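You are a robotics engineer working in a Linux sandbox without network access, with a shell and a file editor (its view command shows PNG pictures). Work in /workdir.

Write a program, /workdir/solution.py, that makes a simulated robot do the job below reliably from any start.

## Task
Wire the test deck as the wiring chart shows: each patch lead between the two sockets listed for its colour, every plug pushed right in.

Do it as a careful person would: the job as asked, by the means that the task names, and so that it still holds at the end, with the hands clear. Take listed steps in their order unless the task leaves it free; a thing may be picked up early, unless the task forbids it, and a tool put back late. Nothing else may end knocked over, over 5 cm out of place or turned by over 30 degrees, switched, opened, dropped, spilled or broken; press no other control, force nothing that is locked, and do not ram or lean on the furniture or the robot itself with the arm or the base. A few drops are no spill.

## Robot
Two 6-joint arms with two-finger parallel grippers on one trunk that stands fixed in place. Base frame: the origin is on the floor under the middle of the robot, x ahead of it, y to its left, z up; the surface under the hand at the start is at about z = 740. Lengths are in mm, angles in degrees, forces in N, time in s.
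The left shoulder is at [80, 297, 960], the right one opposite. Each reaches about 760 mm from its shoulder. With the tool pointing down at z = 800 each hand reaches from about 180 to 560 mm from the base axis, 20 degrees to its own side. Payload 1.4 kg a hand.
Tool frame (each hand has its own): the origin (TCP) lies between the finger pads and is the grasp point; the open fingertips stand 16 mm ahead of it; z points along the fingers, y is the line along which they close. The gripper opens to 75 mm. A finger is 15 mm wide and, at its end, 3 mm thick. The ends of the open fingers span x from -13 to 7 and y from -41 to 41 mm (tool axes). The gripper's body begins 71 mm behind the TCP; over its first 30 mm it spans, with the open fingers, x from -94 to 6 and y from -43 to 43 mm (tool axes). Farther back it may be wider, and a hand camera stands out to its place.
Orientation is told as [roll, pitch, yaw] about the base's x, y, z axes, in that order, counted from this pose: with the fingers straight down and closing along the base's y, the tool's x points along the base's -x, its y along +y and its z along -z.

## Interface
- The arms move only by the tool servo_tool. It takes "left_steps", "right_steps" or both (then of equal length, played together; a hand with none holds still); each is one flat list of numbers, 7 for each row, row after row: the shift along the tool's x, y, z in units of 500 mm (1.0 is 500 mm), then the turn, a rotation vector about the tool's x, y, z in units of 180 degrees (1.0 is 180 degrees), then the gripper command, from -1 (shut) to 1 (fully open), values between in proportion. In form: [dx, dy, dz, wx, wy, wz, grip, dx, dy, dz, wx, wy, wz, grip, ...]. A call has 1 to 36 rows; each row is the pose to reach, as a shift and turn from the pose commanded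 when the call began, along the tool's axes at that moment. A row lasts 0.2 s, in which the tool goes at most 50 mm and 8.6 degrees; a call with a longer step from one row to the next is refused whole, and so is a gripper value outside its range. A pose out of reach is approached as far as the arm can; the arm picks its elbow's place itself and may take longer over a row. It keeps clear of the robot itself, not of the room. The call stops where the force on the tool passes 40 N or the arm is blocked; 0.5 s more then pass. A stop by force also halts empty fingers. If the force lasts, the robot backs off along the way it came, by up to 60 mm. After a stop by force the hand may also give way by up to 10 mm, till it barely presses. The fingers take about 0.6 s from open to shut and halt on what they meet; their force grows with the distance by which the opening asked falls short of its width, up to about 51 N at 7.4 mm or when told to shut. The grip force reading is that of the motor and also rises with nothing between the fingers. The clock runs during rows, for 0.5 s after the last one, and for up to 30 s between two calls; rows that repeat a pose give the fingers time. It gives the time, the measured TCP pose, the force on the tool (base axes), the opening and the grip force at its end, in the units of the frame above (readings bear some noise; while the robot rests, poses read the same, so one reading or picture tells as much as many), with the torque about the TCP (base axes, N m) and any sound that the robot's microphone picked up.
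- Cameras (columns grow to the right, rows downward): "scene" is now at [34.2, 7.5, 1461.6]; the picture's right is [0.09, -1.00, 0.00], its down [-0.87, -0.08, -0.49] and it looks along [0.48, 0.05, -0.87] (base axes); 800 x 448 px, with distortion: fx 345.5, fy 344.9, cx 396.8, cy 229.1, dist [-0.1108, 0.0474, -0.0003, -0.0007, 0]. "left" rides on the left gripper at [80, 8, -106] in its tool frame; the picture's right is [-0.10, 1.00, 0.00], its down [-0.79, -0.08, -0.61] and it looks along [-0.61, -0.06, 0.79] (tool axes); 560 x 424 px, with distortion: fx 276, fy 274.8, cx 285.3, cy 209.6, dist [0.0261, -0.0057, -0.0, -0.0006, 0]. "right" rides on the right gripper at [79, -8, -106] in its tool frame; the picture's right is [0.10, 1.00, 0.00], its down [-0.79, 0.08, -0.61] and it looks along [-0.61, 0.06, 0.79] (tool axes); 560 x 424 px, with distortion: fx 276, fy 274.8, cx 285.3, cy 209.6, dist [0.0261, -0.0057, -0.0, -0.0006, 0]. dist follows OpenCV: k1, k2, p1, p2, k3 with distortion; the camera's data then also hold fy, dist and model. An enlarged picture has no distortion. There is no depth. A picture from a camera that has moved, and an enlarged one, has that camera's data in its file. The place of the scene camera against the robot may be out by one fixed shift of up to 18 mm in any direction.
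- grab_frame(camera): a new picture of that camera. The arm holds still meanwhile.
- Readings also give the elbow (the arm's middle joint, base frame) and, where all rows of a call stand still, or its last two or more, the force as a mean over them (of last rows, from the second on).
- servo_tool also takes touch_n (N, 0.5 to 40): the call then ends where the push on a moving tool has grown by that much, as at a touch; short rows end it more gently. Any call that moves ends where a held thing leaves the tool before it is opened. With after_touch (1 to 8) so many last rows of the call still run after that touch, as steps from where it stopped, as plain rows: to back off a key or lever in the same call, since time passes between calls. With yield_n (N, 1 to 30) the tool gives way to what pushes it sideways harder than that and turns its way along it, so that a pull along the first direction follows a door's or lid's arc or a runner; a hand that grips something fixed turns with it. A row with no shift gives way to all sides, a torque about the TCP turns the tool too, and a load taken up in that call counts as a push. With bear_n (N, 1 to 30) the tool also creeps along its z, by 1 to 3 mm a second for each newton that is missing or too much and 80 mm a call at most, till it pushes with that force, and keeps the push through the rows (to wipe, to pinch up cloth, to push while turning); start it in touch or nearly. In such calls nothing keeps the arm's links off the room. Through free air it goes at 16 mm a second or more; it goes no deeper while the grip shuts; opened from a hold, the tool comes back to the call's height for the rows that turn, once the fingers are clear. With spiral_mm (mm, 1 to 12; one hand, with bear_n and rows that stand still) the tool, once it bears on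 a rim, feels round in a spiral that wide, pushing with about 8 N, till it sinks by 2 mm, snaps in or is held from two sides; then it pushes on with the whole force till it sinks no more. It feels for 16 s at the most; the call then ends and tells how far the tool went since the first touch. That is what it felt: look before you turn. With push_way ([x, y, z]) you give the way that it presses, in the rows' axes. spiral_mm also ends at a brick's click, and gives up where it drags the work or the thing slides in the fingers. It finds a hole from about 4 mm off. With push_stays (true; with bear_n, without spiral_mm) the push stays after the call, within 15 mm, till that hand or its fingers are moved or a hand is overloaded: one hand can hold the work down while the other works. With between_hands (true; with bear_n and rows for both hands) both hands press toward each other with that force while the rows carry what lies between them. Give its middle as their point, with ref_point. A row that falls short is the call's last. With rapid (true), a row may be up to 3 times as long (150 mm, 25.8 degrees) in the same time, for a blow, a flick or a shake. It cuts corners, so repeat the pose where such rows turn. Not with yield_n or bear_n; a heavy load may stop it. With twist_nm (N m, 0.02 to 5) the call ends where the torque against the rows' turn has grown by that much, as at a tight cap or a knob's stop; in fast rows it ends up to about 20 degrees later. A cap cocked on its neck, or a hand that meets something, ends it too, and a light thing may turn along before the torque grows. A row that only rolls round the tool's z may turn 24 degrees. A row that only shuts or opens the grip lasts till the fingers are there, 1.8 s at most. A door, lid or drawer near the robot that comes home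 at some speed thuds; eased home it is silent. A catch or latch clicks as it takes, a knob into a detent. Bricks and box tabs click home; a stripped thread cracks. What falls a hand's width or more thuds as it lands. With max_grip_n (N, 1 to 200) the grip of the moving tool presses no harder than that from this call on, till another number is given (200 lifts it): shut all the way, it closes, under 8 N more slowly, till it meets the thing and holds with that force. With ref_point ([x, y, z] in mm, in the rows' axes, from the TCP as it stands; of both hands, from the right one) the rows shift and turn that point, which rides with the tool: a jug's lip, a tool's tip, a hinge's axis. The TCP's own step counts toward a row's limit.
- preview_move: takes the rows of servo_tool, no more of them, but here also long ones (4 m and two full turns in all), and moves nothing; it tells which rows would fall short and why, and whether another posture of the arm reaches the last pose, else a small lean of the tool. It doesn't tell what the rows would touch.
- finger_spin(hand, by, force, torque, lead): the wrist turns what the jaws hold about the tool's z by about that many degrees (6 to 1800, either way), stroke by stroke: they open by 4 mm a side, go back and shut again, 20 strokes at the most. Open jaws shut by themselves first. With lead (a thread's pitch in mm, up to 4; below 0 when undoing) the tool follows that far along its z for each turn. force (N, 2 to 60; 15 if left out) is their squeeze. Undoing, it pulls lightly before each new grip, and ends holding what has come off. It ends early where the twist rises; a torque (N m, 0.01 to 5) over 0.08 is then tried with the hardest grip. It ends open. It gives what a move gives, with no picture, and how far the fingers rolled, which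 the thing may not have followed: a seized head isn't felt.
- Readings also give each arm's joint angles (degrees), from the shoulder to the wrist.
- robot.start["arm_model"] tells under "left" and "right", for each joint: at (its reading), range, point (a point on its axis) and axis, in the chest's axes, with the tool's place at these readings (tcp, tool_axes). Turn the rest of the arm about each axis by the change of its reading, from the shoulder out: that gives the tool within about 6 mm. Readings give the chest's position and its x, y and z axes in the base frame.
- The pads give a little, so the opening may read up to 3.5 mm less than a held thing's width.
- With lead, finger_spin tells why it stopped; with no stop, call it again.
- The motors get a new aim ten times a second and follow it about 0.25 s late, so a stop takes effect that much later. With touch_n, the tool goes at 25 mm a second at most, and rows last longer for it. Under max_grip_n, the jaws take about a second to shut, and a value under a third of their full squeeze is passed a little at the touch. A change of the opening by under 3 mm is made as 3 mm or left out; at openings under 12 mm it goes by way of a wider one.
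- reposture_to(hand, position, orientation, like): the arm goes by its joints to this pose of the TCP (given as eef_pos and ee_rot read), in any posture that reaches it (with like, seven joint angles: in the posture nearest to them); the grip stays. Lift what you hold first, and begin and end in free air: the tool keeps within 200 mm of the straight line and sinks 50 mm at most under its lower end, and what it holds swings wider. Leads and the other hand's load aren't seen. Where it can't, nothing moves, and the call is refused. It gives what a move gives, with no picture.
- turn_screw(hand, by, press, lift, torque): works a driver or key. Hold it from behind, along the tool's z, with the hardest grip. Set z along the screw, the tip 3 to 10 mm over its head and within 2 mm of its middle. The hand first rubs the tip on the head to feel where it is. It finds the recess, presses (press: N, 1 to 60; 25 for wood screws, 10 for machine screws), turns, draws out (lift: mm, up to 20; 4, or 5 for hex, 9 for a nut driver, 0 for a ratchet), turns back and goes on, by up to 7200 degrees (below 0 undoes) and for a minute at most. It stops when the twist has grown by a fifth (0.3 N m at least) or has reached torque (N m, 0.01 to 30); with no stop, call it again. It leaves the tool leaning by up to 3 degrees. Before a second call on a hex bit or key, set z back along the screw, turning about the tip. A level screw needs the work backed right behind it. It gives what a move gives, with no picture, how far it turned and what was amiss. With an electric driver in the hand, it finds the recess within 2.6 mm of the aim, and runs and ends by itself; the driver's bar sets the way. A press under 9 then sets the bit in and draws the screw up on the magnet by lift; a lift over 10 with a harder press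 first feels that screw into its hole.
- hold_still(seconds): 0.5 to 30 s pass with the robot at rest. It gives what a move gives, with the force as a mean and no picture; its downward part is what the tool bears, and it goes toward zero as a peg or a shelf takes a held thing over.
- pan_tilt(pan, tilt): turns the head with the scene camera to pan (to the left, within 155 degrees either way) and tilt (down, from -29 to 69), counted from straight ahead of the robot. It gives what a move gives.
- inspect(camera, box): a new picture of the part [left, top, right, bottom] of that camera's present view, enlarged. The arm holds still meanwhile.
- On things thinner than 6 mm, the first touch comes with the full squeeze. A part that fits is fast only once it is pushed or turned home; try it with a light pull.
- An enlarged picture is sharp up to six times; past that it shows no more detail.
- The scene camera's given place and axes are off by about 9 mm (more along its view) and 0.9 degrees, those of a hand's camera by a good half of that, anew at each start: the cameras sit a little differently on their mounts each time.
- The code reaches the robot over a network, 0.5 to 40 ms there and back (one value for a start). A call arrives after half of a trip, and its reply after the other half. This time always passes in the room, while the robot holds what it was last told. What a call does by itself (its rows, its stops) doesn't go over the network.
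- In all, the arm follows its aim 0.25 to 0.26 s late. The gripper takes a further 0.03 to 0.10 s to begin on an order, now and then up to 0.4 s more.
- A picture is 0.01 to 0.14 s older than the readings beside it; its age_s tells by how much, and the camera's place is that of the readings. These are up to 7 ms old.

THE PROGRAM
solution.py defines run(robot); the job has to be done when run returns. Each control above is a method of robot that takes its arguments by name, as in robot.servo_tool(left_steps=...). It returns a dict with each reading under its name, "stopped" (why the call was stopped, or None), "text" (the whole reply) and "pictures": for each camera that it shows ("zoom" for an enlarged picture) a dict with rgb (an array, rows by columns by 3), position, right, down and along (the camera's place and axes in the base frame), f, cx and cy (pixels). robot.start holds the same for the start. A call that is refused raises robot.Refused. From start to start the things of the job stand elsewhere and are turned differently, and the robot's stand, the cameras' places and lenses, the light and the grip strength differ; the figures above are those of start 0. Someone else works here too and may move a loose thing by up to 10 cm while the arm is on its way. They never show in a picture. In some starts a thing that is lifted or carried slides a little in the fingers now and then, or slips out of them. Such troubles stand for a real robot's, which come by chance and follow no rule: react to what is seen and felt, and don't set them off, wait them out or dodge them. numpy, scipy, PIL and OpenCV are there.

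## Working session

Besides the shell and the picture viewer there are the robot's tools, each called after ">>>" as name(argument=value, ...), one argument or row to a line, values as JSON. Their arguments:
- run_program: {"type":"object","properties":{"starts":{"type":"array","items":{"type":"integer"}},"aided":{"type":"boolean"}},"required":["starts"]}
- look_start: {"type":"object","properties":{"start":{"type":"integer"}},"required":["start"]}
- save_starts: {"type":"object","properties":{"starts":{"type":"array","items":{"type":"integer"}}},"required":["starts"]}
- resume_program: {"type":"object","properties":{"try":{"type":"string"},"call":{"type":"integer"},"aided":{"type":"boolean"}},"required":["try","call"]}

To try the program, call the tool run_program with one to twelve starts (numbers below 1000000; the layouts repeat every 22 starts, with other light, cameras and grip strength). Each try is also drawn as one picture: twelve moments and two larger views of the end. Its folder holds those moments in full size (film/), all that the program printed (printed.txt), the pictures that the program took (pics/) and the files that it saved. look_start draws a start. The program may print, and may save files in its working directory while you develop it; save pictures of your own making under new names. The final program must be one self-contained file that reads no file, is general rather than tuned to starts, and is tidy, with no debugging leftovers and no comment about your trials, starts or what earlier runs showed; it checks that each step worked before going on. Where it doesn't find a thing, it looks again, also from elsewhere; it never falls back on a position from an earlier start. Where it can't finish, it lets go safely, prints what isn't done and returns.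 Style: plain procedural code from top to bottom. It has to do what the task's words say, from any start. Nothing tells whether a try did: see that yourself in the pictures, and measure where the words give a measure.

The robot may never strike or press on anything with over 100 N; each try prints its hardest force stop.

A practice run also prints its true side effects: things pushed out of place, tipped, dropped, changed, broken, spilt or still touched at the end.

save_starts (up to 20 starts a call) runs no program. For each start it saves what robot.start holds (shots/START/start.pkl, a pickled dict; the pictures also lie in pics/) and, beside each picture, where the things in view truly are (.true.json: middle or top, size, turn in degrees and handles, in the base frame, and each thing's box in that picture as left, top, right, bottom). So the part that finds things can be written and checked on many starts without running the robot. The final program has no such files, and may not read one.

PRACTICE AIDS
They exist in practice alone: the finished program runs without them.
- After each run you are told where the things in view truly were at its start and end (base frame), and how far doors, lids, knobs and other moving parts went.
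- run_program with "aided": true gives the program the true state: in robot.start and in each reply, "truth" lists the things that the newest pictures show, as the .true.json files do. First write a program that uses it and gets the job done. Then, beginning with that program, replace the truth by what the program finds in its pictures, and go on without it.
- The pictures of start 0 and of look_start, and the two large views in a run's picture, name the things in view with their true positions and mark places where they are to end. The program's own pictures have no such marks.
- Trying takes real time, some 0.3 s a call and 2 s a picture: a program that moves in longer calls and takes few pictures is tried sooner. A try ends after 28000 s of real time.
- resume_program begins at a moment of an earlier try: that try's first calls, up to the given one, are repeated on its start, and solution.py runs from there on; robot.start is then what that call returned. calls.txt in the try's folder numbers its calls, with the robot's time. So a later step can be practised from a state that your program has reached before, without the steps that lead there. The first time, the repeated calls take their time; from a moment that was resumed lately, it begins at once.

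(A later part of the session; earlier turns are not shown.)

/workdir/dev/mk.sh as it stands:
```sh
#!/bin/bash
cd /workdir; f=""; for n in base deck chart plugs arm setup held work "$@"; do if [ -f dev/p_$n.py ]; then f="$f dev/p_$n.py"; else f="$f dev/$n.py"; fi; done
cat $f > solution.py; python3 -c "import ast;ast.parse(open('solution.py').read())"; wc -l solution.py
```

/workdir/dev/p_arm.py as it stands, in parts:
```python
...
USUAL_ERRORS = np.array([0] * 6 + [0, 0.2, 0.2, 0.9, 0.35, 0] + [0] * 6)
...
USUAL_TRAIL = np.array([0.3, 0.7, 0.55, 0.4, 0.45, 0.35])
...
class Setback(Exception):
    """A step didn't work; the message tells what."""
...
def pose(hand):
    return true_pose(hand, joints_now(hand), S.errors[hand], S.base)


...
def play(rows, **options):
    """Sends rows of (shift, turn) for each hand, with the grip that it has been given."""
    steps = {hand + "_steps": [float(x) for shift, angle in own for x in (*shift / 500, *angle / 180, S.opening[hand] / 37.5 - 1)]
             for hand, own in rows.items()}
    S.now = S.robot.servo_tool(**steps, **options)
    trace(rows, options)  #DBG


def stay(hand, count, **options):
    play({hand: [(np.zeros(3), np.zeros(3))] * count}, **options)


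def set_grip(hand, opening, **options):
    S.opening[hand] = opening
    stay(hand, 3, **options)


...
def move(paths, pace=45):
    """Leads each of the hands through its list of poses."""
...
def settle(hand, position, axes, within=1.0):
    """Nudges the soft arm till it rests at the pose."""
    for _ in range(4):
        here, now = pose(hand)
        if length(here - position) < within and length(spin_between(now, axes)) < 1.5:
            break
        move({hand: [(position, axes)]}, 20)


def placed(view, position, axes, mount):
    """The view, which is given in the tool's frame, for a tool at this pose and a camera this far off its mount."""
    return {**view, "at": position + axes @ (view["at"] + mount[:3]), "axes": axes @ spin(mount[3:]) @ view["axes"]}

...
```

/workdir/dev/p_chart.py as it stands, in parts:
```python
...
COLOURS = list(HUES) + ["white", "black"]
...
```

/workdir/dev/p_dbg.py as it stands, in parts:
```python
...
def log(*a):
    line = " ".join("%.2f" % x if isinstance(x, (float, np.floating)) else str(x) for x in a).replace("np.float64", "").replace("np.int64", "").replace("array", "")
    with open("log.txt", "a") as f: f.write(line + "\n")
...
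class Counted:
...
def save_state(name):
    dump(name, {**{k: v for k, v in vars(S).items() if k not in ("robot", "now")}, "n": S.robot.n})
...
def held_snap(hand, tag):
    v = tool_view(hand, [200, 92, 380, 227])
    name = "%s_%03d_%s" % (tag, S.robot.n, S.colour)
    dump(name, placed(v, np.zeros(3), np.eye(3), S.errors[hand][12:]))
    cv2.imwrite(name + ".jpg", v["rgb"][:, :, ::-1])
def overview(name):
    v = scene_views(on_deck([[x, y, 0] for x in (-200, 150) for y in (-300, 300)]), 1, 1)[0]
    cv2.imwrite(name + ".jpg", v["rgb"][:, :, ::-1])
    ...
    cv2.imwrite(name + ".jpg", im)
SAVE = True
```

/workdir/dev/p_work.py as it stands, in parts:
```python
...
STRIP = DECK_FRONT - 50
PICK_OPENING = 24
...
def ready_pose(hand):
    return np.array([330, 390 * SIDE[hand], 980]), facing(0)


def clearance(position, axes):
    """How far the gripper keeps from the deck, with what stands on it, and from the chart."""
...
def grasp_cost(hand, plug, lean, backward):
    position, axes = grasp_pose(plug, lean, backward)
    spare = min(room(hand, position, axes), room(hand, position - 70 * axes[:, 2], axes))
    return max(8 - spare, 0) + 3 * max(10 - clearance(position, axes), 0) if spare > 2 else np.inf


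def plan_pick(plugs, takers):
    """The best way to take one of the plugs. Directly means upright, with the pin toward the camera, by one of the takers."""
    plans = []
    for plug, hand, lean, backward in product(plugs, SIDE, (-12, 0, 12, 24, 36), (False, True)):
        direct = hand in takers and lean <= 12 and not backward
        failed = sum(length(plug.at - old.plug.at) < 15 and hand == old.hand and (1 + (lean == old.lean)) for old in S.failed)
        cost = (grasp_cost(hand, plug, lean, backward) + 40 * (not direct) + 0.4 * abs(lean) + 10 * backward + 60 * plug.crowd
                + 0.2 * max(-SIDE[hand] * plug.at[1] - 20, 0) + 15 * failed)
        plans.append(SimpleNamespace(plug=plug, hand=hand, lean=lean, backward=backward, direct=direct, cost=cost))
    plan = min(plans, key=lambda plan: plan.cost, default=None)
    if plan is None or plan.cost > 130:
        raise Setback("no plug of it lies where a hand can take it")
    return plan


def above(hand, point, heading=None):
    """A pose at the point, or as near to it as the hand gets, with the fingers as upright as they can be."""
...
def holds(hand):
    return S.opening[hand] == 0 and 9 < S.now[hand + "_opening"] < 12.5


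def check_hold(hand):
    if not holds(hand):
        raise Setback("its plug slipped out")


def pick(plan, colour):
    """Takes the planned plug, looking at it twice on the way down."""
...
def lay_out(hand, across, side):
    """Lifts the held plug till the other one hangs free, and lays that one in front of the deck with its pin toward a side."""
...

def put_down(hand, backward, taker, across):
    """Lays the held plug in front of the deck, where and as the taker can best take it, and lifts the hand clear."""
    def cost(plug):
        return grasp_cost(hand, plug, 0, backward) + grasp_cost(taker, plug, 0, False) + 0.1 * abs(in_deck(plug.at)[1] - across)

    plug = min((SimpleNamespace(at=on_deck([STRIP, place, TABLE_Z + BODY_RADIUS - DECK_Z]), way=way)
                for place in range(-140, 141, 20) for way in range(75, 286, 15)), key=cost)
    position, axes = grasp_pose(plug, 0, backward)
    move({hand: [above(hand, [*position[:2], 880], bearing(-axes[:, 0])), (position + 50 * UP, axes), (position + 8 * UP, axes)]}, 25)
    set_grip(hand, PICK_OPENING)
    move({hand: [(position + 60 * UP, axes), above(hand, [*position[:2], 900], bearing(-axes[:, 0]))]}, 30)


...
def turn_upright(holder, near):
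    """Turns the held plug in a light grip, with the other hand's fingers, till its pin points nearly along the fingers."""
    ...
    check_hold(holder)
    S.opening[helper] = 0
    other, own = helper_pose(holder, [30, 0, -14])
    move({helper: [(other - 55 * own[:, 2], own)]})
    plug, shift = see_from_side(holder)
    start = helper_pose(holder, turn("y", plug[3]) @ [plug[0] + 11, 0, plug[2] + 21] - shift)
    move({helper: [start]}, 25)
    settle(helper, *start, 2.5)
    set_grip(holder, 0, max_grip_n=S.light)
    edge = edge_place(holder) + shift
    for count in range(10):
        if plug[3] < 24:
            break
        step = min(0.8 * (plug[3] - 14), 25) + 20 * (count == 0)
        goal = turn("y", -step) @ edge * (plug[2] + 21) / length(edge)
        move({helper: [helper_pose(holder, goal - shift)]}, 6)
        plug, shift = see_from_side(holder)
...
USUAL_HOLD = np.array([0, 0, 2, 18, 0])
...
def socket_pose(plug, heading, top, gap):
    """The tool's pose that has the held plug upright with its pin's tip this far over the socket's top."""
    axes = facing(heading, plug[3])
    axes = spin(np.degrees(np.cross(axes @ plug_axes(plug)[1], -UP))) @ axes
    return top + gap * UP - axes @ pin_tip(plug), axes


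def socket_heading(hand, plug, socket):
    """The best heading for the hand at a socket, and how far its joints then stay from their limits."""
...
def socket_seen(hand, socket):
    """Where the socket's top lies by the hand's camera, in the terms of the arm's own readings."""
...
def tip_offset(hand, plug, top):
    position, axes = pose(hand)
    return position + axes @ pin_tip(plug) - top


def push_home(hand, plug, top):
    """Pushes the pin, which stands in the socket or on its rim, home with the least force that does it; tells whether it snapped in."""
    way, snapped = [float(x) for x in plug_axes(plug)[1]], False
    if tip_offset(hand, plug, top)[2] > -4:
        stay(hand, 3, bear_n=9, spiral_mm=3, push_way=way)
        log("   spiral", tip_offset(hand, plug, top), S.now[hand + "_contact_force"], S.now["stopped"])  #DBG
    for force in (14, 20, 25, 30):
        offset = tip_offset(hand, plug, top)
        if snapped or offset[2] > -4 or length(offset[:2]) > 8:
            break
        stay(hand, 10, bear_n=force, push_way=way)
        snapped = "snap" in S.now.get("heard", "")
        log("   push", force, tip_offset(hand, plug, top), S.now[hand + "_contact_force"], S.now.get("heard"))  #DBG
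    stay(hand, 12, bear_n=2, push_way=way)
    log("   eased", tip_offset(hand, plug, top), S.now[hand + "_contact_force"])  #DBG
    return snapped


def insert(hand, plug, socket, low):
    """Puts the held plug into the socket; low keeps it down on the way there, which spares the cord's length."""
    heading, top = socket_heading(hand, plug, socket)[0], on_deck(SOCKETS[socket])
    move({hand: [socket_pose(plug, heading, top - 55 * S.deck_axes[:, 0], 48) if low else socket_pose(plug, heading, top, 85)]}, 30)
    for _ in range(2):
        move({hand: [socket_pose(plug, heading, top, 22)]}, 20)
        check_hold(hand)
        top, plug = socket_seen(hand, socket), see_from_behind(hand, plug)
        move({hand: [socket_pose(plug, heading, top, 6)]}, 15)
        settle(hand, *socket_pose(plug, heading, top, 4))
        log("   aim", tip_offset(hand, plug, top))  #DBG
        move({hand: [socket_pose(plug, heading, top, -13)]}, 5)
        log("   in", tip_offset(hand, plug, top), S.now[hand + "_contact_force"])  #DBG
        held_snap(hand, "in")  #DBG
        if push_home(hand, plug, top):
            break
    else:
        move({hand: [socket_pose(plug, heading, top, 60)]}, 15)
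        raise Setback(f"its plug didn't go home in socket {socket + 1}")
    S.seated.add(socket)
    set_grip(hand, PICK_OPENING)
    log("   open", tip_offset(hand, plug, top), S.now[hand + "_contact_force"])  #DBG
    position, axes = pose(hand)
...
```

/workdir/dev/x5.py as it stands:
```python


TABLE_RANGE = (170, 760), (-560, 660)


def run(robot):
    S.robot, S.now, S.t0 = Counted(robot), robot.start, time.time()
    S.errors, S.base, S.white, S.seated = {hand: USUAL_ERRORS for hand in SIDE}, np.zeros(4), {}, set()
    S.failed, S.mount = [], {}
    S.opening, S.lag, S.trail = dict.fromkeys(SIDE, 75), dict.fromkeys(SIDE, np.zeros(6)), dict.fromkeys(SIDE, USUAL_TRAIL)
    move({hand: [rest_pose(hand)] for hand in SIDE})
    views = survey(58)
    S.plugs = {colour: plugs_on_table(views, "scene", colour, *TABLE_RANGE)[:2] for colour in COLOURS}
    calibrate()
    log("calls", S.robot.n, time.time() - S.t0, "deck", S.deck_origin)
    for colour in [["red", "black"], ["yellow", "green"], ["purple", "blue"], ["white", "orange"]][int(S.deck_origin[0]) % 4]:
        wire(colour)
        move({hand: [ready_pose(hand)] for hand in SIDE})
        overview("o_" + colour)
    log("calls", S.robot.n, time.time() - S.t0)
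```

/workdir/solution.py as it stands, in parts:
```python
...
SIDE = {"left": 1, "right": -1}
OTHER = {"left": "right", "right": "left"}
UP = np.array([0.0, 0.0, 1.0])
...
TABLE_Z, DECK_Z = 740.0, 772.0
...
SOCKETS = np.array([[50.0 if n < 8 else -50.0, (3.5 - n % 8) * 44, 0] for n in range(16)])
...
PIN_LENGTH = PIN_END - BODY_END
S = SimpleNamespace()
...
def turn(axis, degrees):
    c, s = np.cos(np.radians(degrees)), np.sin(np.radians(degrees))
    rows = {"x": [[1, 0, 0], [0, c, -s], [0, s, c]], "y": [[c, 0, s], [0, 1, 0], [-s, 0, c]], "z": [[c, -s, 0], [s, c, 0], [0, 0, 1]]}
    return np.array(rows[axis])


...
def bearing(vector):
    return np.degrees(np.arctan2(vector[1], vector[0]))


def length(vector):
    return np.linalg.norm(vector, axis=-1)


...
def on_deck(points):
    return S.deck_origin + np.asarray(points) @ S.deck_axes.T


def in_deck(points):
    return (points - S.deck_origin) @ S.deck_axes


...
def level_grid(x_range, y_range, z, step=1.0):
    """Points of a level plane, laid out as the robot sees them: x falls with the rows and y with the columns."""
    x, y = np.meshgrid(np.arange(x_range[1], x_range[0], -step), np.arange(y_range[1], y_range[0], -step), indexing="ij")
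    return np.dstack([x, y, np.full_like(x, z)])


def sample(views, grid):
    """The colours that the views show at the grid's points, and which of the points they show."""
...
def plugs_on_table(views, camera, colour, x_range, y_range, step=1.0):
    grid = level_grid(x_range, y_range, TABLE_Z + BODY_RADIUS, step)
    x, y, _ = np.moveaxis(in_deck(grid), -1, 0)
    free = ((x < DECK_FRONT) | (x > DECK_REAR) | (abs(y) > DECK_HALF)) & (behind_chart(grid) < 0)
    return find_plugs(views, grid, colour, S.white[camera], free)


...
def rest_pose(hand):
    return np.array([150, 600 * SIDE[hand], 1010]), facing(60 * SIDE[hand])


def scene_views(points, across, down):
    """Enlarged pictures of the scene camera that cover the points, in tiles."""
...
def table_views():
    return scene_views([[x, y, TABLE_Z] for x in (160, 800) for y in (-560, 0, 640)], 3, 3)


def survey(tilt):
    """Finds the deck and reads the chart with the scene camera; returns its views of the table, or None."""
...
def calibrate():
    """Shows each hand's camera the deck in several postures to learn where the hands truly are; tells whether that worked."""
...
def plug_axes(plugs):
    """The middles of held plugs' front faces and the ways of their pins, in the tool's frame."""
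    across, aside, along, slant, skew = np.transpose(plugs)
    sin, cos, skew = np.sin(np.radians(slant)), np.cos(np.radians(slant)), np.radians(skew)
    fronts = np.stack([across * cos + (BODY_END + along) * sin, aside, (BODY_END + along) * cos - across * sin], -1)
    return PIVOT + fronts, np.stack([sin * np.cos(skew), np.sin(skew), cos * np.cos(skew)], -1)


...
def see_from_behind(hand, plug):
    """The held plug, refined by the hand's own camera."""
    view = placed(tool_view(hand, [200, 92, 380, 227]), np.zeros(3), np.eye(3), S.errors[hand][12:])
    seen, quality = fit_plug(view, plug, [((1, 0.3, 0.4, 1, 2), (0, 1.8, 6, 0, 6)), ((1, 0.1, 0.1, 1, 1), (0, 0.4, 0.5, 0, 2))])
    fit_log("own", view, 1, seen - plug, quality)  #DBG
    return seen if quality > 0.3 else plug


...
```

```bash
cd /workdir/dev; cat p_held.py p_plugs.py p_deck.py; grep -n "def \|^[A-Z_]* =" p_chart.py; ls ../runs | tail -12
```

```text
# ---------------------------------------------------------------- the plug in the hand

# A held plug is told by five measures: how far it lies from the PIVOT across itself, along the tool's y and along
# itself, and by its slant (toward the camera) and skew to the fingers.
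PIVOT = np.array([0.5, 0, 12])
FINGER_EDGES = [([6.5, -14], [6.5, 12]), ([4.5, 16], [-3, 16]), ([-6.5, 14], [-22, -2])]


def fit_edges(view, outline, start, searches):
    """The measures for which an outline best follows the view's edges, and how well it does.

    outline(measures, nudge) gives points for many measures at once; each search gives every measure's step and span.
    """
    smooth = cv2.GaussianBlur(np.sqrt(view["rgb"].astype(np.float32) + 4), (0, 0), 1.5)
    down, right = np.gradient(smooth, axis=(0, 1))
    across = np.array([abs(np.cos(angle) * right + np.sin(angle) * down).max(2) for angle in np.arange(8) * np.pi / 8], np.float32)
    edges = np.array([cv2.GaussianBlur(edge, (0, 0), 1.5) for edge in np.sqrt(np.clip(across - 0.7 * np.roll(across, 4, 0), 0, 0.4))])
    for steps, spans in searches:
        trials = start + np.array(list(product(*[np.arange(-span, span + 1e-6, step) for step, span in zip(steps, spans)])))
        pixels = project(view, outline(trials, 0))
        right, down = np.moveaxis(project(view, outline(trials, 0.05)) - pixels, -1, 0)
        directions = np.round(np.arctan2(right, -down) * 8 / np.pi).astype(int) % 8
        strength = map_coordinates(edges, [directions, pixels[..., 1], pixels[..., 0]], order=1).mean(1)
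        start = trials[strength.argmax()]
    S.dots = getattr(S, "dots", [])[-1:] + [pixels[strength.argmax()]]  #DBG
    return start, strength.max()


def plug_axes(plugs):
    """The middles of held plugs' front faces and the ways of their pins, in the tool's frame."""
    across, aside, along, slant, skew = np.transpose(plugs)
    sin, cos, skew = np.sin(np.radians(slant)), np.cos(np.radians(slant)), np.radians(skew)
    fronts = np.stack([across * cos + (BODY_END + along) * sin, aside, (BODY_END + along) * cos - across * sin], -1)
    return PIVOT + fronts, np.stack([sin * np.cos(skew), np.sin(skew), cos * np.cos(skew)], -1)


def fit_plug(view, plug, searches):
    def outline(plugs, nudge):
        fronts, ways = plug_axes(plugs)
        sight = (fronts - view["at"]) / length(fronts - view["at"])[:, None]
        aside = np.cross(ways, sight)
        aside /= length(aside)[:, None]
        points = ([[along + nudge, side * BODY_RADIUS, 0, 0] for along in np.linspace(-9, -1, 6) for side in (-1, 1)]
                  + [[along + nudge, side * PIN_RADIUS, 0, 0] for along in np.linspace(3, 13, 8) for side in (-1, 1)]
                  + [[0, BODY_RADIUS * np.sin(a), BODY_RADIUS * np.cos(a), 0] for a in np.linspace(-1.1, 1.1, 12) + nudge]
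                  + [[PIN_LENGTH - 1.8, 1.8 * np.sin(a), 0, 1.8 * np.cos(a)] for a in np.linspace(-1, 1, 7) + nudge])
        return fronts[:, None] + np.array(points) @ np.stack([ways, aside, np.cross(ways, aside), np.cross(sight, aside)], 1)

    return fit_edges(view, outline, plug, searches)


def fit_side(view):
    """From a side view: the held plug, how well it fits, and by how much the camera truly lies off its reckoned place."""
    def outline(moves, nudge):
        x, z = np.vstack([np.linspace(a, b, 9) + nudge * np.subtract(b, a) / 10 for a, b in FINGER_EDGES]).T
        points = np.column_stack([x, np.full_like(x, 7.5 * np.sign(view["at"][1])), z]) - PIVOT
        turned = Rotation.from_euler("y", moves[:, 2:], degrees=True).as_matrix() @ points.T
        return PIVOT + turned.transpose(0, 2, 1) + moves[:, None, :2] @ [[1, 0, 0], [0, 0, 1]]

    (x, z, angle), fit = fit_edges(view, outline, np.zeros(3), [((0.6, 0.6, 2.5), (13.2, 13.2, 5)), ((0.2, 0.2, 0.5), (0.8, 0.8, 2.5))])
    back = turn("y", -angle)
    view = {**view, "at": PIVOT + back @ (view["at"] - PIVOT - [x, 0, z]), "axes": back @ view["axes"]}
    plug, quality = fit_plug(view, np.array([0, 0, 1.5, 55, 0]), [((0.6, 1, 0.6, 4, 1), (6, 0, 7.8, 72, 0)), ((0.2, 1, 0.2, 1, 1), (1, 0, 1, 5, 0))])
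    S.fit = x, z, angle, fit  #DBG
    return plug, min(fit, quality), -np.array([x, 0, z])


def see_from_side(holder):
    """Looks at the held plug with the other hand's camera; gives what fit_side gives."""
    helper, (position, axes) = OTHER[holder], pose(holder)
    other, own = pose(helper)
    x, y, z = (own.T @ (position + axes @ (PIVOT + [5, 0, 4]) - other) - S.mount[helper]["at"]) @ S.mount[helper]["axes"]
    view = look(helper, [int(n) for n in np.tile([285, 210], 2) + 276 / z * np.array([x - 47, y - 36, x + 47, y + 36])])
    view = {**view, "at": axes.T @ (view["at"] - position), "axes": axes.T @ view["axes"]}
    plug, quality, shift = fit_side(view)
    fit_log("side", view, 2, plug[[0, 2, 3]], quality, np.array(S.fit[:3]), S.fit[3])  #DBG
    if quality < 0.3:
        raise Setback("the plug in the hand couldn't be made out")
    return plug, shift


def see_from_behind(hand, plug):
    """The held plug, refined by the hand's own camera."""
    view = placed(tool_view(hand, [200, 92, 380, 227]), np.zeros(3), np.eye(3), S.errors[hand][12:])
    seen, quality = fit_plug(view, plug, [((1, 0.3, 0.4, 1, 2), (0, 1.8, 6, 0, 6)), ((1, 0.1, 0.1, 1, 1), (0, 0.4, 0.5, 0, 2))])
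    fit_log("own", view, 1, seen - plug, quality)  #DBG
    return seen if quality > 0.3 else plug


# ---------------------------------------------------------------- lying plugs

@lru_cache(None)
def plug_zones(heading, step):
    """Averaging weights for the parts of a lying plug in a level_grid picture; heading is the way of its pin."""
    reach = int(45 / step)
    x, y = -np.mgrid[-reach:reach + 1, -reach:reach + 1] * step
    c, s = np.cos(np.radians(heading)), np.sin(np.radians(heading))
    along, aside = c * x + s * y, abs(c * y - s * x)
    limits = {"body": (-12.5, 12.5, 0, 5.5), "flanks": (-12, 12, 8.5, 11), "front": (16, 26, 3.5, 6), "rear": (-26, -16, 5, 8),
              "pin": (16, 27, 0, 1), "beyond": (33, 42, 0, 2), "cone": (-21, -15, 0, 2), "cord": (-42, -26, 0, 4),
              "fingers": (-20, 10, 9, 20)}
    zones = {}
    for name, (start, end, inner, outer) in limits.items():
        mask = ramp(along, start - step, start) * ramp(along, end + step, end) * ramp(aside, inner - step, inner) * ramp(aside, outer + step, outer)
        zones[name] = (mask / mask.sum()).astype(np.float32)
    return {**zones, "shape": zones["body"] - zones["flanks"] - 0.4 * zones["front"] - 0.4 * zones["rear"]}


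def find_plugs(views, grid, colour, white, allowed):
    """Lying plugs of a colour, the likeliest first: the middle of the body, the way of the pin, and how crowded it is."""
    step = grid[0, 0, 0] - grid[1, 0, 0]
    picture, seen = sample(views, grid)
    picture /= white
    coarse = np.clip(cv2.resize(picture.mean(2), None, fx=step / 4, fy=step / 4, interpolation=cv2.INTER_AREA) * 120, 1, 255)
    surround = cv2.resize(cv2.medianBlur(coarse.astype(np.uint8), 15), picture.shape[1::-1]) / 120
    share = (colour_share(picture, colour, surround) * seen).astype(np.float32)
    disc = cv2.getStructuringElement(cv2.MORPH_ELLIPSE, (int(3.5 / step) * 2 + 1,) * 2)
    cords = cv2.dilate(cv2.morphologyEx(share, cv2.MORPH_TOPHAT, disc), disc)
    glint = cv2.dilate(ramp(cv2.morphologyEx(picture.min(2), cv2.MORPH_TOPHAT, disc) / surround, 0.1, 0.4), np.ones((3, 3)))
    tint = np.log(cv2.blur(picture, (3, 3)) + 0.05)
    tint -= 0.7 * tint.mean(2, keepdims=True)
    things = ramp(length(tint - np.median(tint[seen & allowed], 0)), 0.25, 0.4)
    reach, play = int(45 / step), int(4 / step)
    maps = [np.pad(m.astype(np.float32), reach + play) for m in (share, cords, glint, things)]
    rough = np.array([cv2.filter2D(share, -1, plug_zones(heading, step)["shape"]) for heading in range(0, 180, 12)])
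    found = []

    def match(row, col, heading):
        window = maps[0][row:row + 2 * (reach + play) + 1, col:col + 2 * (reach + play) + 1]
        down, right, value = peaks(cv2.matchTemplate(window, plug_zones(heading, step)["shape"], cv2.TM_CCORR), 1, 1)[0]
        return value, row + down, col + right, heading

    for row, col, value in peaks(rough.max(0) * allowed, 8, int(14 / step)):
        if value < 0.3:
            break
        value, row, col, axis = max(match(row, col, 12 * rough[:, row, col].argmax() + change) for change in range(-8, 9, 2))
        own, cord, shine, near = (m[row:row + 2 * reach + 1, col:col + 2 * reach + 1] for m in maps)
        for heading in (axis, axis + 180):
            z = plug_zones(heading, step)
            ends = (z["cord"] * cord + z["cone"] * own + z["pin"] * shine - z["beyond"] * np.maximum(own, cord)).sum()
            found.append(SimpleNamespace(score=value * (1 + ends) / 4, at=grid[0, 0] - step * np.array([row - play, col - play, 0]),
                                         way=heading, crowd=(z["fingers"] * near).sum()))
    plugs = []
    for plug in sorted(found, key=lambda plug: -plug.score):
        if all(length(plug.at - other.at) > 16 for other in plugs):
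            plugs.append(plug)
    log("   plugs", colour, " | ".join("%.2f %d,%d w%d c%.2f" % (p.score, p.at[0], p.at[1], p.way, p.crowd) for p in plugs[:3]))  #DBG
    return [plug for plug in plugs if plug.score > 0.56]


def behind_chart(points):
    """How far the points lie within the chart's outline, were it a solid wedge; below 0 they are clear of it."""
    left, right = S.chart_corners
    along = (left - right) / length(left - right)
    offset = points - right
    deep = offset @ np.cross(along, UP) - 0.25 * offset[..., 2]
    return np.minimum(deep, np.minimum(offset @ along, length(left - right) - offset @ along))


def plugs_on_table(views, camera, colour, x_range, y_range, step=1.0):
    grid = level_grid(x_range, y_range, TABLE_Z + BODY_RADIUS, step)
    x, y, _ = np.moveaxis(in_deck(grid), -1, 0)
    free = ((x < DECK_FRONT) | (x > DECK_REAR) | (abs(y) > DECK_HALF)) & (behind_chart(grid) < 0)
    return find_plugs(views, grid, colour, S.white[camera], free)


# ---------------------------------------------------------------- the deck

PRINT_STEP = 0.5
PRINT_GRID = level_grid((-100, 136), (-196, 196), 0, PRINT_STEP)
MARKS = np.array([socket + [ahead, 0, 0] for socket in SOCKETS for ahead in (0, -19, 22)])


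def socket_pattern(radius):
    """A socket's brightness by the distance from its middle: a dark disc with a bright ring."""
    return (np.clip(radius - 6, 0, 1) + 0.5 * np.exp(-(radius - 2.7) ** 2)).astype(np.float32)


def find_deck(views):
    """The deck's origin and axes from its two rows of sockets, or None."""
    grid = level_grid((220, 720), (-420, 450), DECK_Z)
    picture = np.pad(grey(sample(views, grid)[0]), 10, mode="edge")
    score = cv2.matchTemplate(picture, socket_pattern(np.hypot(*np.mgrid[-10:11, -10:11])), cv2.TM_CCOEFF_NORMED)
    spots = np.array([grid[row, col] for row, col, _ in peaks(score, 40, 15)])
    hits, seen = np.zeros(16, bool), None
    for first in spots:
        for span in first - spots:
            apart = round(length(span) / 44)
            if not 3 <= apart <= 7 or span[1] < 1.2 * abs(span[0]):
                continue
            axes = turn("z", bearing(span) - 90) * length(span) / (44 * apart)
            for n in (0, 8):
                gaps = length((first + (SOCKETS - SOCKETS[n]) @ axes.T)[:, None] - spots)
                if (gaps.min(1) < 5).sum() > hits.sum():
                    hits, seen = gaps.min(1) < 5, spots[gaps.argmin(1)]
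    if hits.sum() < 13:
        return None
    fit = least_squares(lambda p: (SOCKETS[hits] @ turn("z", p[2]).T + [p[0], p[1], DECK_Z] - seen[hits]).ravel(), [*seen[hits].mean(0)[:2], 0])
    return np.array([*fit.x[:2], DECK_Z]), turn("z", fit.x[2])


def register(view, pattern, marks, searches, slack):
    """The view with its pose corrected so that the pattern's marks fall where it shows them, or None.

    searches are the distances within which the marks are sought, pass by pass; slack is how far the pose may be off.
    """
    start, change, about = view, np.zeros(6), view["at"] + 140 * view["axes"][:, 2]

    def changed(c):
        return {**start, "at": about + spin(c[3:]) @ (start["at"] - about) + c[:3], "axes": spin(c[3:]) @ start["axes"]}

    for search in searches:
        rough = search > 15
        pad, half = int(search / PRINT_STEP), int((21 if rough else 10) / PRINT_STEP)
        grid = level_grid((-100 - search, 136 + search), (-196 - search, 196 + search), 0, PRINT_STEP)
        picture, seen = sample([view], on_deck(grid))
        picture, points, pixels = grey(picture), [], []
        for mark in SOCKETS if rough else marks:
            row, col = np.round((PRINT_GRID[0, 0, :2] - mark[:2]) / PRINT_STEP).astype(int) - half
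            if seen[row + pad:row + pad + 2 * half, col + pad:col + pad + 2 * half].mean() < (0.5 if rough else 0.98):
                continue
            place, value = summit(cv2.matchTemplate(picture[row:row + 2 * (half + pad), col:col + 2 * (half + pad)],
                                                    pattern[row:row + 2 * half, col:col + 2 * half], cv2.TM_CCOEFF_NORMED))
            if value > (0.5 if rough else 0.7):
                points.append(on_deck(mark))
                pixels.append(project(view, on_deck(mark - np.append((place - pad) * PRINT_STEP, 0))))
        if len(points) < 4:
            return None
        points, pixels = np.array(points), np.array(pixels)

        def misses(c):
            return (onto_level(changed(c), pixels, DECK_Z) - points)[:, :2]

        if rough:
            shifts = misses(change)
            change[:2] -= shifts[(length(shifts[:, None] - shifts) < 16).sum(1).argmax()]
        change = least_squares(lambda c: np.append(np.arcsinh(misses(c) / (search / 12)), c / np.repeat(slack, 3)), change, loss="soft_l1").x
        view = changed(change)
    matched = (length(misses(change)) < 1).sum()
    return {**view, "matched": matched} if matched >= 4 else None
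6:HUES = {"red": (0, 14, 0.3), "orange": (25, 11, 0.45), "yellow": (49, 12, 0.4), "green": (138, 35, 0.25),
8:COLOURS = list(HUES) + ["white", "black"]
11:def colour_share(rgb, colour, surround):
23:def number_shape(ink):
35:def ink_of(picture):
40:def find_swatches(picture):
61:def read_chart(views):
017_start26
017_start27
017_start28
017_start29
018_start26
018_start27
018_start28
018_start29
019_start27
020_start26
020_start27
020_start29
```

View /workdir/start0/pics/000_scene.png

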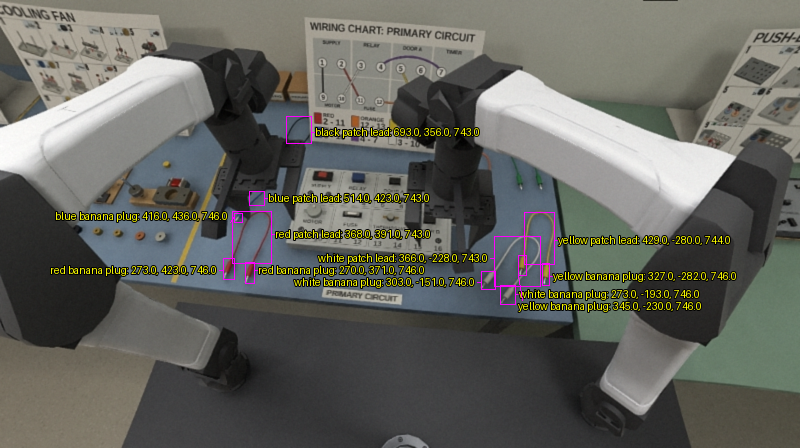

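```bash
cd /workdir; for r in 018_start28 020_start26 020_start27 020_start29; do echo == $r; grep -E "^   (aim|in |spiral|push|eased|open|socket)|^[a-z]+ [0-9]+ t=|SETB" runs/$r/log.txt | cut -c1-130 | head -32; done
```

```text
== 018_start28
yellow 14 t=65 #55 right right 0 False cost 2.09 [  15.3 -333.4  -26. ] 214
   socket 34 [-1.2  0.8 -0.8] [-0.2 -0.   0. ]
   aim [-0.1 -0.1  3.7]
   in [ 0.9  0.7 -7.7] [-1.4, -0.8, 6.5]
   push 14 [  1.3   0.7 -11.6] [-5.8, -2.3, 15.1] None
   push 20 [  1.6   0.6 -16.8] [-6.6, -2.1, 19.7] snap
   eased [  1.4   0.3 -15.6] [-0.4, -0.2, 4.4]
   open [  2.2   0.3 -15.1] [0.4, 0.4, -0.5]
yellow 5 t=138 #100 right right 0 False cost 46.95 [-110.5 -131.4  -26. ] 192
SETBACK yellow a move was stopped
yellow 5 t=153 #116 right right 0 False cost 76.66 [-110.5 -131.4  -26. ] 190
   socket 22 [-0.4  1.5 -0.1] [ 0.  -0.2  0.2]
   aim [-0.2 -0.2  3.6]
   in [-1.4 -0.4 -6.4] [-0.5, -0.5, 4.2]
   push 14 [ -1.   -0.6 -14.6] [-0.8, -0.8, 12.3] snap
   eased [ -1.3  -0.3 -13.9] [-1.7, -1.7, 4.0]
   open [ -1.2   0.6 -12.7] [0.0, 0.6, 0.7]
green 15 t=212 #161 right right 24 False cost 47.25 [ 184.5 -352.4  -26. ] 170
green 15 t=245 #177 right right 0 False cost 4.69 [-154.3  -67.9  -26. ] 112
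   socket 21 [-0.4  0.1 -0.3] [-0.1 -0.   0.2]
   aim [-2.6 -1.8  2.3]
   in [-2.1 -0.7 -1. ] [-3.1, -1.2, 15.2]
   spiral [-1.6 -0.6 -0.5] [-0.9, -1.5, 10.9] ['head pan, tilt: [0.1, 57.9]', 'stops so far: 1, the hardest at 41 N']
   eased [-2.1 -0.7 -0.6] [-0.3, -0.7, 4.0]
SETBACK green its plug didn't go home in socket 15
green 15 t=337 #226 right right 0 False cost 11.69 [-132.7 -111.6  -26. ] 114
   socket 23 [-0.4 -0.2 -1.4] [-0.2 -0.1  0.2]
   aim [-1.3 -0.5  3.4]
   in [-2.  -0.8 -7.4] [-2.1, -0.1, 8.6]
   push 14 [ -1.7  -0.7 -10.2] [-4.2, -0.5, 13.5] None
   push 20 [ -2.4  -1.  -14.5] [-6.2, -1.9, 20.8] snap
   eased [ -2.1  -1.  -12.7] [0.3, 0.2, 3.6]
== 020_start26
white 10 t=65 #55 left right 0 False cost 40.00 [ -45.7 -285.9  -26. ] 148
white 10 t=97 #72 left left 0 False cost 3.70 [-138.9  -93.2  -26. ] 170
SETBACK white the fingers didn't close on its plug
white 10 t=115 #87 left left 0 False cost 0.10 [-131.7   -1.3  -26. ] 104
   socket 33 [ 0.2  0.5 -0.4] [-0.1 -0.1 -0. ]
   aim [-0.4  0.7  3.4]
   in [ 0.1  0.5 -9.9] [-2.3, -0.5, 3.6]
== 020_start27
purple 4 t=66 #55 left left 36 False cost 57.62 [229.1 375.2 -26. ] 162
purple 4 t=99 #72 left left 0 False cost 0.00 [-134.1  118.8  -26. ] 104
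   socket 19 [ 1.3  0.7 -0.2] [ 0.  -0.1  0. ]
   aim [-0.2  1.4  2.9]
   in [ 3.2 -2.9 -0.7] [-0.4, 0.4, 5.4]
== 020_start29
purple 4 t=65 #55 right left 0 False cost 43.18 [106.1 393.8 -26. ] 156
purple 4 t=100 #74 right right 0 False cost 54.74 [-101.3   27.8  -26. ] 296
SETBACK purple a move was stopped
purple 4 t=118 #89 right right -12 False cost 74.06 [-100.3   26.8  -26. ] 298
   socket 19 [ 1.1 -0.5  0.8] [-0.1 -0.1 -0.3]
   aim [ 0.4 -0.3  4.7]
   in [ 2.2  2.7 -2.4] [2.2, 2.0, 7.9]
```

```bash
cd /workdir/dev; cp p_work.py p_work_020.bak; python3 - <<'EOF'
import re
s=open('p_arm.py').read()
s=s.replace('''    S.now = S.robot.servo_tool(**steps, **options)
''','''    try:
        S.now = S.robot.servo_tool(**steps, **options)
    except S.robot.Refused as refusal:
        raise Setback(f"a move was refused: {refusal}") from refusal
''')
s=s.replace('''        move({hand: [(position, axes)]}, 20)


def placed''','''        move({hand: [(position, axes)]}, 20)
        if length(pose(hand)[0] - position) > 7:
            raise Setback(f"something is in the {hand} hand's way")


def placed''')
open('p_arm.py','w').write(s)

s=open('p_work.py').read()
s=s.replace('''    return max(8 - spare, 0) + 3 * max(10 - clearance(position, axes), 0) if spare > 2 else np.inf
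''','''    clear = clearance(position, axes)
    return max(8 - spare, 0) + 3 * max(10 - clear, 0) if min(spare, clear) > 2 else np.inf
''')
s=s.replace('''    """The best way to take one of the plugs. Directly means upright, with the pin toward the camera, by one of the takers."""''',
'''    """The best way to take one of the plugs, or None. Directly means upright, with the pin toward the camera, by one of the takers."""''')
s=s.replace('''    plan = min(plans, key=lambda plan: plan.cost, default=None)
    if plan is None or plan.cost > 130:
        raise Setback("no plug of it lies where a hand can take it")
    return plan
''','''    return min((plan for plan in plans if plan.cost < 130), key=lambda plan: plan.cost, default=None)
''')
s=s.replace('''    def cost(plug):
        return grasp_cost(hand, plug, 0, backward) + grasp_cost(taker, plug, 0, False) + 0.1 * abs(in_deck(plug.at)[1] - across)
''','''    def cost(plug):
        off = abs(in_deck(plug.at)[1] - across)
        return min(grasp_cost(hand, plug, 0, backward), 500) + min(grasp_cost(taker, plug, 0, False), 200) + 0.1 * off + 5 * max(off - leeway, 0)
''').replace("def put_down(hand, backward, taker, across):","def put_down(hand, backward, taker, across, leeway):")
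s=s.replace("max_grip_n=S.light","max_grip_n=3")
a=s.index("def push_home"); 
s=s[:a]+'''def push_home(hand, plug, top):
    """Pushes the pin, which stands in the socket or on its rim, home with the least force that does it; tells whether it snapped in."""
    way, snapped = [float(x) for x in plug_axes(plug)[1]], False
    if tip_offset(hand, plug, top)[2] > -3:
        stay(hand, 3, bear_n=9, spiral_mm=3, push_way=way)
        snapped = "snap" in S.now.get("heard", "")
        log("   spiral", tip_offset(hand, plug, top), S.now[hand + "_contact_force"], S.now["stopped"], S.now.get("heard"))  #DBG
    for force in (14, 20, 25, 30):
        offset = tip_offset(hand, plug, top)
        if snapped or offset[2] > -3 or length(offset[:2]) > 8:
            break
        stay(hand, 10, bear_n=force, push_way=way)
        snapped = "snap" in S.now.get("heard", "")
        log("   push", force, tip_offset(hand, plug, top), S.now[hand + "_contact_force"], S.now.get("heard"))  #DBG
    held_snap(hand, "in")  #DBG
    stay(hand, 12, bear_n=2, push_way=way)
    log("   eased", tip_offset(hand, plug, top), S.now[hand + "_contact_force"])  #DBG
    return snapped


def sweep(hand, plug, heading, top):
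    """Circles the socket with the pin to push aside any cord that lies across it."""
    circle = [top + min(angle / 25, 14) * turn("z", angle)[:, 0] for angle in range(0, 751, 30)]
    move({hand: [socket_pose(plug, heading, point, 1.5) for point in circle] + [socket_pose(plug, heading, top, 5)]}, 10)


def leaving(hand, position, axes):
    """The open hand's way from a seated plug, clear of its cord."""
    return [(position + 25 * UP, axes), (position + 70 * UP + 30 * axes[:, 0], axes),
            above(hand, position + 130 * UP + 50 * axes[:, 0], bearing(-axes[:, 0]))]


def insert(hand, plug, socket, low):
    """Puts the held plug into the socket; low keeps it down on the way there, which spares the cord's length."""
    heading, top = socket_heading(hand, plug, socket)[0], on_deck(SOCKETS[socket])
    move({hand: [socket_pose(plug, heading, top - 55 * S.deck_axes[:, 0], 48) if low else socket_pose(plug, heading, top, 85)]}, 30)
    for attempt in range(3):
        move({hand: [socket_pose(plug, heading, top, 22)]}, 20)
        check_hold(hand)
        top, plug = socket_seen(hand, socket), see_from_behind(hand, plug)
        move({hand: [socket_pose(plug, heading, top, 7)]}, 15)
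        if attempt:
            sweep(hand, plug, heading, top)
        settle(hand, *socket_pose(plug, heading, top, 4))
        log("   aim", tip_offset(hand, plug, top))  #DBG
        for gap in (1.5, -2, -6):
            move({hand: [socket_pose(plug, heading, top, gap)]}, 5)
            log("   in", gap, tip_offset(hand, plug, top), S.now[hand + "_contact_force"])  #DBG
        if push_home(hand, plug, top):
            break
        pull_out(hand, plug, top)
    else:
        move({hand: [socket_pose(plug, heading, top, 60)]}, 15)
        raise Setback(f"its plug didn't go home in socket {socket + 1}")
    S.seated.add(socket)
    set_grip(hand, PICK_OPENING)
    log("   open", tip_offset(hand, plug, top), S.now[hand + "_contact_force"])  #DBG
    move({hand: leaving(hand, *pose(hand))}, 30)


def pull_out(hand, plug, top):
    """Draws the held plug's pin out of its socket with the least force that does it."""
    way = [-float(x) for x in plug_axes(plug)[1]]
    for force in (8, 14, 20, 25, 30, 30):
        if tip_offset(hand, plug, top)[2] > -3:
            return
        stay(hand, 8, bear_n=force, push_way=way)
        log("   pull", force, tip_offset(hand, plug, top), S.now[hand + "_contact_force"], S.now.get("heard"))  #DBG
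    stay(hand, 12, bear_n=2, push_way=way)
    set_grip(hand, PICK_OPENING)
    raise Setback("its plug is stuck")


def unplug(hand, socket):
    """Takes a seated plug out again."""
    heading = socket_heading(hand, USUAL_HOLD, socket)[0]
    S.opening[hand] = PICK_OPENING + 6
    move({hand: leaving(hand, *socket_pose(USUAL_HOLD, heading, on_deck(SOCKETS[socket]), -PIN_LENGTH - 10))[:0:-1]}, 30)
    top = socket_seen(hand, socket)
    position, axes = socket_pose(USUAL_HOLD, heading, top, -PIN_LENGTH)
    move({hand: [(position + 12 * UP + 25 * axes[:, 0], axes), (position + 2 * UP, axes)]}, 15)
    settle(hand, position, axes, 1.5)
    set_grip(hand, 0, max_grip_n=200)
    log("   regrip", tip_offset(hand, USUAL_HOLD, top), S.now[hand + "_opening"])  #DBG
    if not holds(hand):
        set_grip(hand, PICK_OPENING)
        raise Setback("the fingers didn't close on its seated plug")
    pull_out(hand, USUAL_HOLD, top)
    S.seated.discard(socket)


# ---------------------------------------------------------------- the job

TABLE_RANGE = (170, 760), (-560, 660)


def loose_plugs(colour):
    """The lead's plugs that lie on the table: sought in front of the deck first, then everywhere."""
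    move({hand: [ready_pose(hand)] for hand in SIDE})
    front = on_deck([[x, y, TABLE_Z - DECK_Z] for x in (-250, 0) for y in (-330, 330)])
    views = scene_views(front, 2, 1)
    cv2.imwrite("f_%04d_%s.jpg" % (S.robot.n, colour), sample(views, on_deck(level_grid((-250, 60), (-300, 300), -26, 0.6)))[0][:, :, ::-1])  #DBG
    plugs = plugs_on_table(views, "scene", colour, *np.percentile(front[:, :2], (0, 100), 0).T)
    if not plugs:
        move({hand: [rest_pose(hand)] for hand in SIDE})
        plugs = plugs_on_table(table_views(), "scene", colour, *TABLE_RANGE)
        move({hand: [ready_pose(hand)] for hand in SIDE})
    return plugs[:2]


def hands_for(socket):
    """The hands that reach a socket well, the nearer one first."""
    across = on_deck(SOCKETS[socket])[1]
    near = "left" if across > 0 else "right"
    return [near] + [OTHER[near]] * bool(abs(across) < 70 and socket_heading(OTHER[near], USUAL_HOLD, socket)[1] > 9)


def next_step(colour):
    """Takes a plug of the lead and plugs it in, or brings it within better reach. The socket nearer to the front comes first.

    Where the second plug can't be taken, the first is pulled out again to lay the lead out anew.
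    """
    first, second = sorted(S.wiring[colour], key=lambda n: (n not in S.seated, SOCKETS[n][0], abs(SOCKETS[n][1])))
    socket = second if first in S.seated else first
    plugs = S.plugs.pop(colour, None) or loose_plugs(colour)
    plan = plan_pick([plug for plug in plugs if socket == first or length(plug.at - on_deck(SOCKETS[first])) < 300], hands_for(socket))
    if plan:
        log(colour, socket + 1, "t=%d" % S.now["time_s"], "#%d" % S.robot.n, plan.hand, plan.lean, plan.backward, plan.direct, "cost", plan.cost, in_deck(plan.plug.at)[:2], plan.plug.way)  #DBG
        S.failed.append(plan)
        pick(plan, colour)
        S.failed.pop()
    elif socket == second:
        socket, plan = first, SimpleNamespace(hand=hands_for(first)[0], direct=True)
        log(colour, socket + 1, "t=%d" % S.now["time_s"], "#%d" % S.robot.n, "UNPLUG")  #DBG
        unplug(plan.hand, socket)
    else:
        raise Setback("no plug of it was found where a hand can take it")
    hand, across = plan.hand, SOCKETS[first][1]
    wanted = hand if hand in hands_for(socket) else OTHER[hand]
    if socket == first:
        if hand != wanted:
            across = in_deck(np.array([S.deck_origin[0] + STRIP, 0, DECK_Z]))[1]
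        side = SIDE[hands_for(second)[0] if plan.direct else wanted]
        lay_out(hand, np.clip(across + (60 if hand == wanted else 20) * side, -105, 105), side)
    if plan.direct:
        insert(hand, turn_upright(hand, on_deck([STRIP, SOCKETS[first][1], 0])), socket, socket == first and SOCKETS[socket][0] > 0)
    elif socket == first:
        put_down(hand, plan.backward, wanted, across - 50 * SIDE[wanted], 200)
    else:
        put_down(hand, plan.backward, wanted, across, 140 if SOCKETS[first][0] < 0 else 30)


def let_go(colour):
    """After a setback: lays down what a hand still holds, and takes both hands up and aside."""
    for hand in SIDE:
        position, axes = pose(hand)
        if position[2] < 900:
            S.opening[hand] = 0 if holds(hand) else max(S.opening[hand], PICK_OPENING)
            move({hand: [(position + 30 * UP, axes), above(hand, [*position[:2], 900], bearing(-axes[:, 0]))]}, 25)
    for hand in sorted(SIDE, key=holds):
        if holds(hand):
            anchor = min(S.wiring[colour], key=lambda n: n not in S.seated)
            put_down(hand, False, hand, SOCKETS[anchor][1], 140 if SOCKETS[anchor][0] < 0 else 30)
        move({hand: [ready_pose(hand)]})


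def wire(colour):
    for _ in range(7):
        if S.seated >= set(S.wiring[colour]):
            return
        S.colour = colour  #DBG
        save_state("st_%s_%d" % (colour, S.robot.n))  #DBG
        try:
            next_step(colour)
        except Setback as setback:
            log("SETBACK", colour, "#%d" % S.robot.n, setback)  #DBG
            with suppress(Setback):
                let_go(colour)


def lead_order():
    """The leads from the rear to the front and from the sides inward, so that few cords come to lie over free sockets."""
    return sorted(S.wiring, key=lambda colour: (-SOCKETS[list(S.wiring[colour]), 0].sum(), -abs(SOCKETS[list(S.wiring[colour]), 1].sum())))
'''
open('p_work.py','w').write(s)
open('x5.py','w').write('''

def run(robot):
    S.robot, S.now, S.t0 = Counted(robot), robot.start, time.time()
    S.errors, S.base, S.white, S.seated = {hand: USUAL_ERRORS for hand in SIDE}, np.zeros(4), {}, set()
    S.failed, S.mount = [], {}
    S.opening, S.lag, S.trail = dict.fromkeys(SIDE, 75), dict.fromkeys(SIDE, np.zeros(6)), dict.fromkeys(SIDE, USUAL_TRAIL)
    move({hand: [rest_pose(hand)] for hand in SIDE})
    views = survey(58)
    S.plugs = {colour: plugs_on_table(views, "scene", colour, *TABLE_RANGE)[:2] for colour in COLOURS}
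    calibrate()
    log("calls", S.robot.n, time.time() - S.t0, "deck", S.deck_origin, bearing(S.deck_axes[:, 0]))
    for n, colour in enumerate(lead_order()):
        wire(colour)
        with suppress(Setback):
            move({hand: [ready_pose(hand)] for hand in SIDE})
        overview("o_%d_%s" % (n, colour))
    log("END", "calls", S.robot.n, time.time() - S.t0, "missing", sorted(n + 1 for n in set(range(16)) - S.seated))
''')
EOF
sed -i 's/^SAVE = True/SAVE = False/' p_dbg.py
cd ..; dev/mk.sh dbg x5; python3 -m pyflakes solution.py 2>/dev/null | head; python3 -c "import solution"; grep -n "wiring\[" dev/p_chart.py; sed -n 61,93p dev/p_chart.py | tail -12
```

```text
1262 solution.py
    printed = [number_shape(ink_of(sample(views, on_deck(socket + level_grid((-28, -10), (-13, 13), 0, 1 / 3)))[0])) for socket in SOCKETS]
    likeness = np.array([[a @ b - 0.3 * abs(np.log(p / q)) for b, q in printed] for a, p in numbers])
    rows, sockets = linear_sum_assignment(-likeness)
    fits = np.array([colour_share(np.array([shades]), colour, 0.7)[0] for colour in COLOURS])
    _, fields = linear_sum_assignment(-fits)
    log('chart', likeness[rows, sockets].min(), (likeness.argmax(1) == sockets).all(), fits[range(8), fields].min())  #DBG
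    if likeness[rows, sockets].min() < 0.5:
        return None
    ends = cv2.perspectiveTransform(np.array([[[20.0, 280], [1230, 280]]]), np.linalg.inv(square))[0]
    on_plane = np.array([grid[0, 0] + (grid[0, 1] - grid[0, 0]) * u + (grid[1, 0] - grid[0, 0]) * v for u, v in ends])
    corners = onto_level(views[0], project(views[0], on_plane), TABLE_Z)
    return {colour: tuple(sockets[2 * n:2 * n + 2]) for colour, n in zip(COLOURS, fields)}, corners
```

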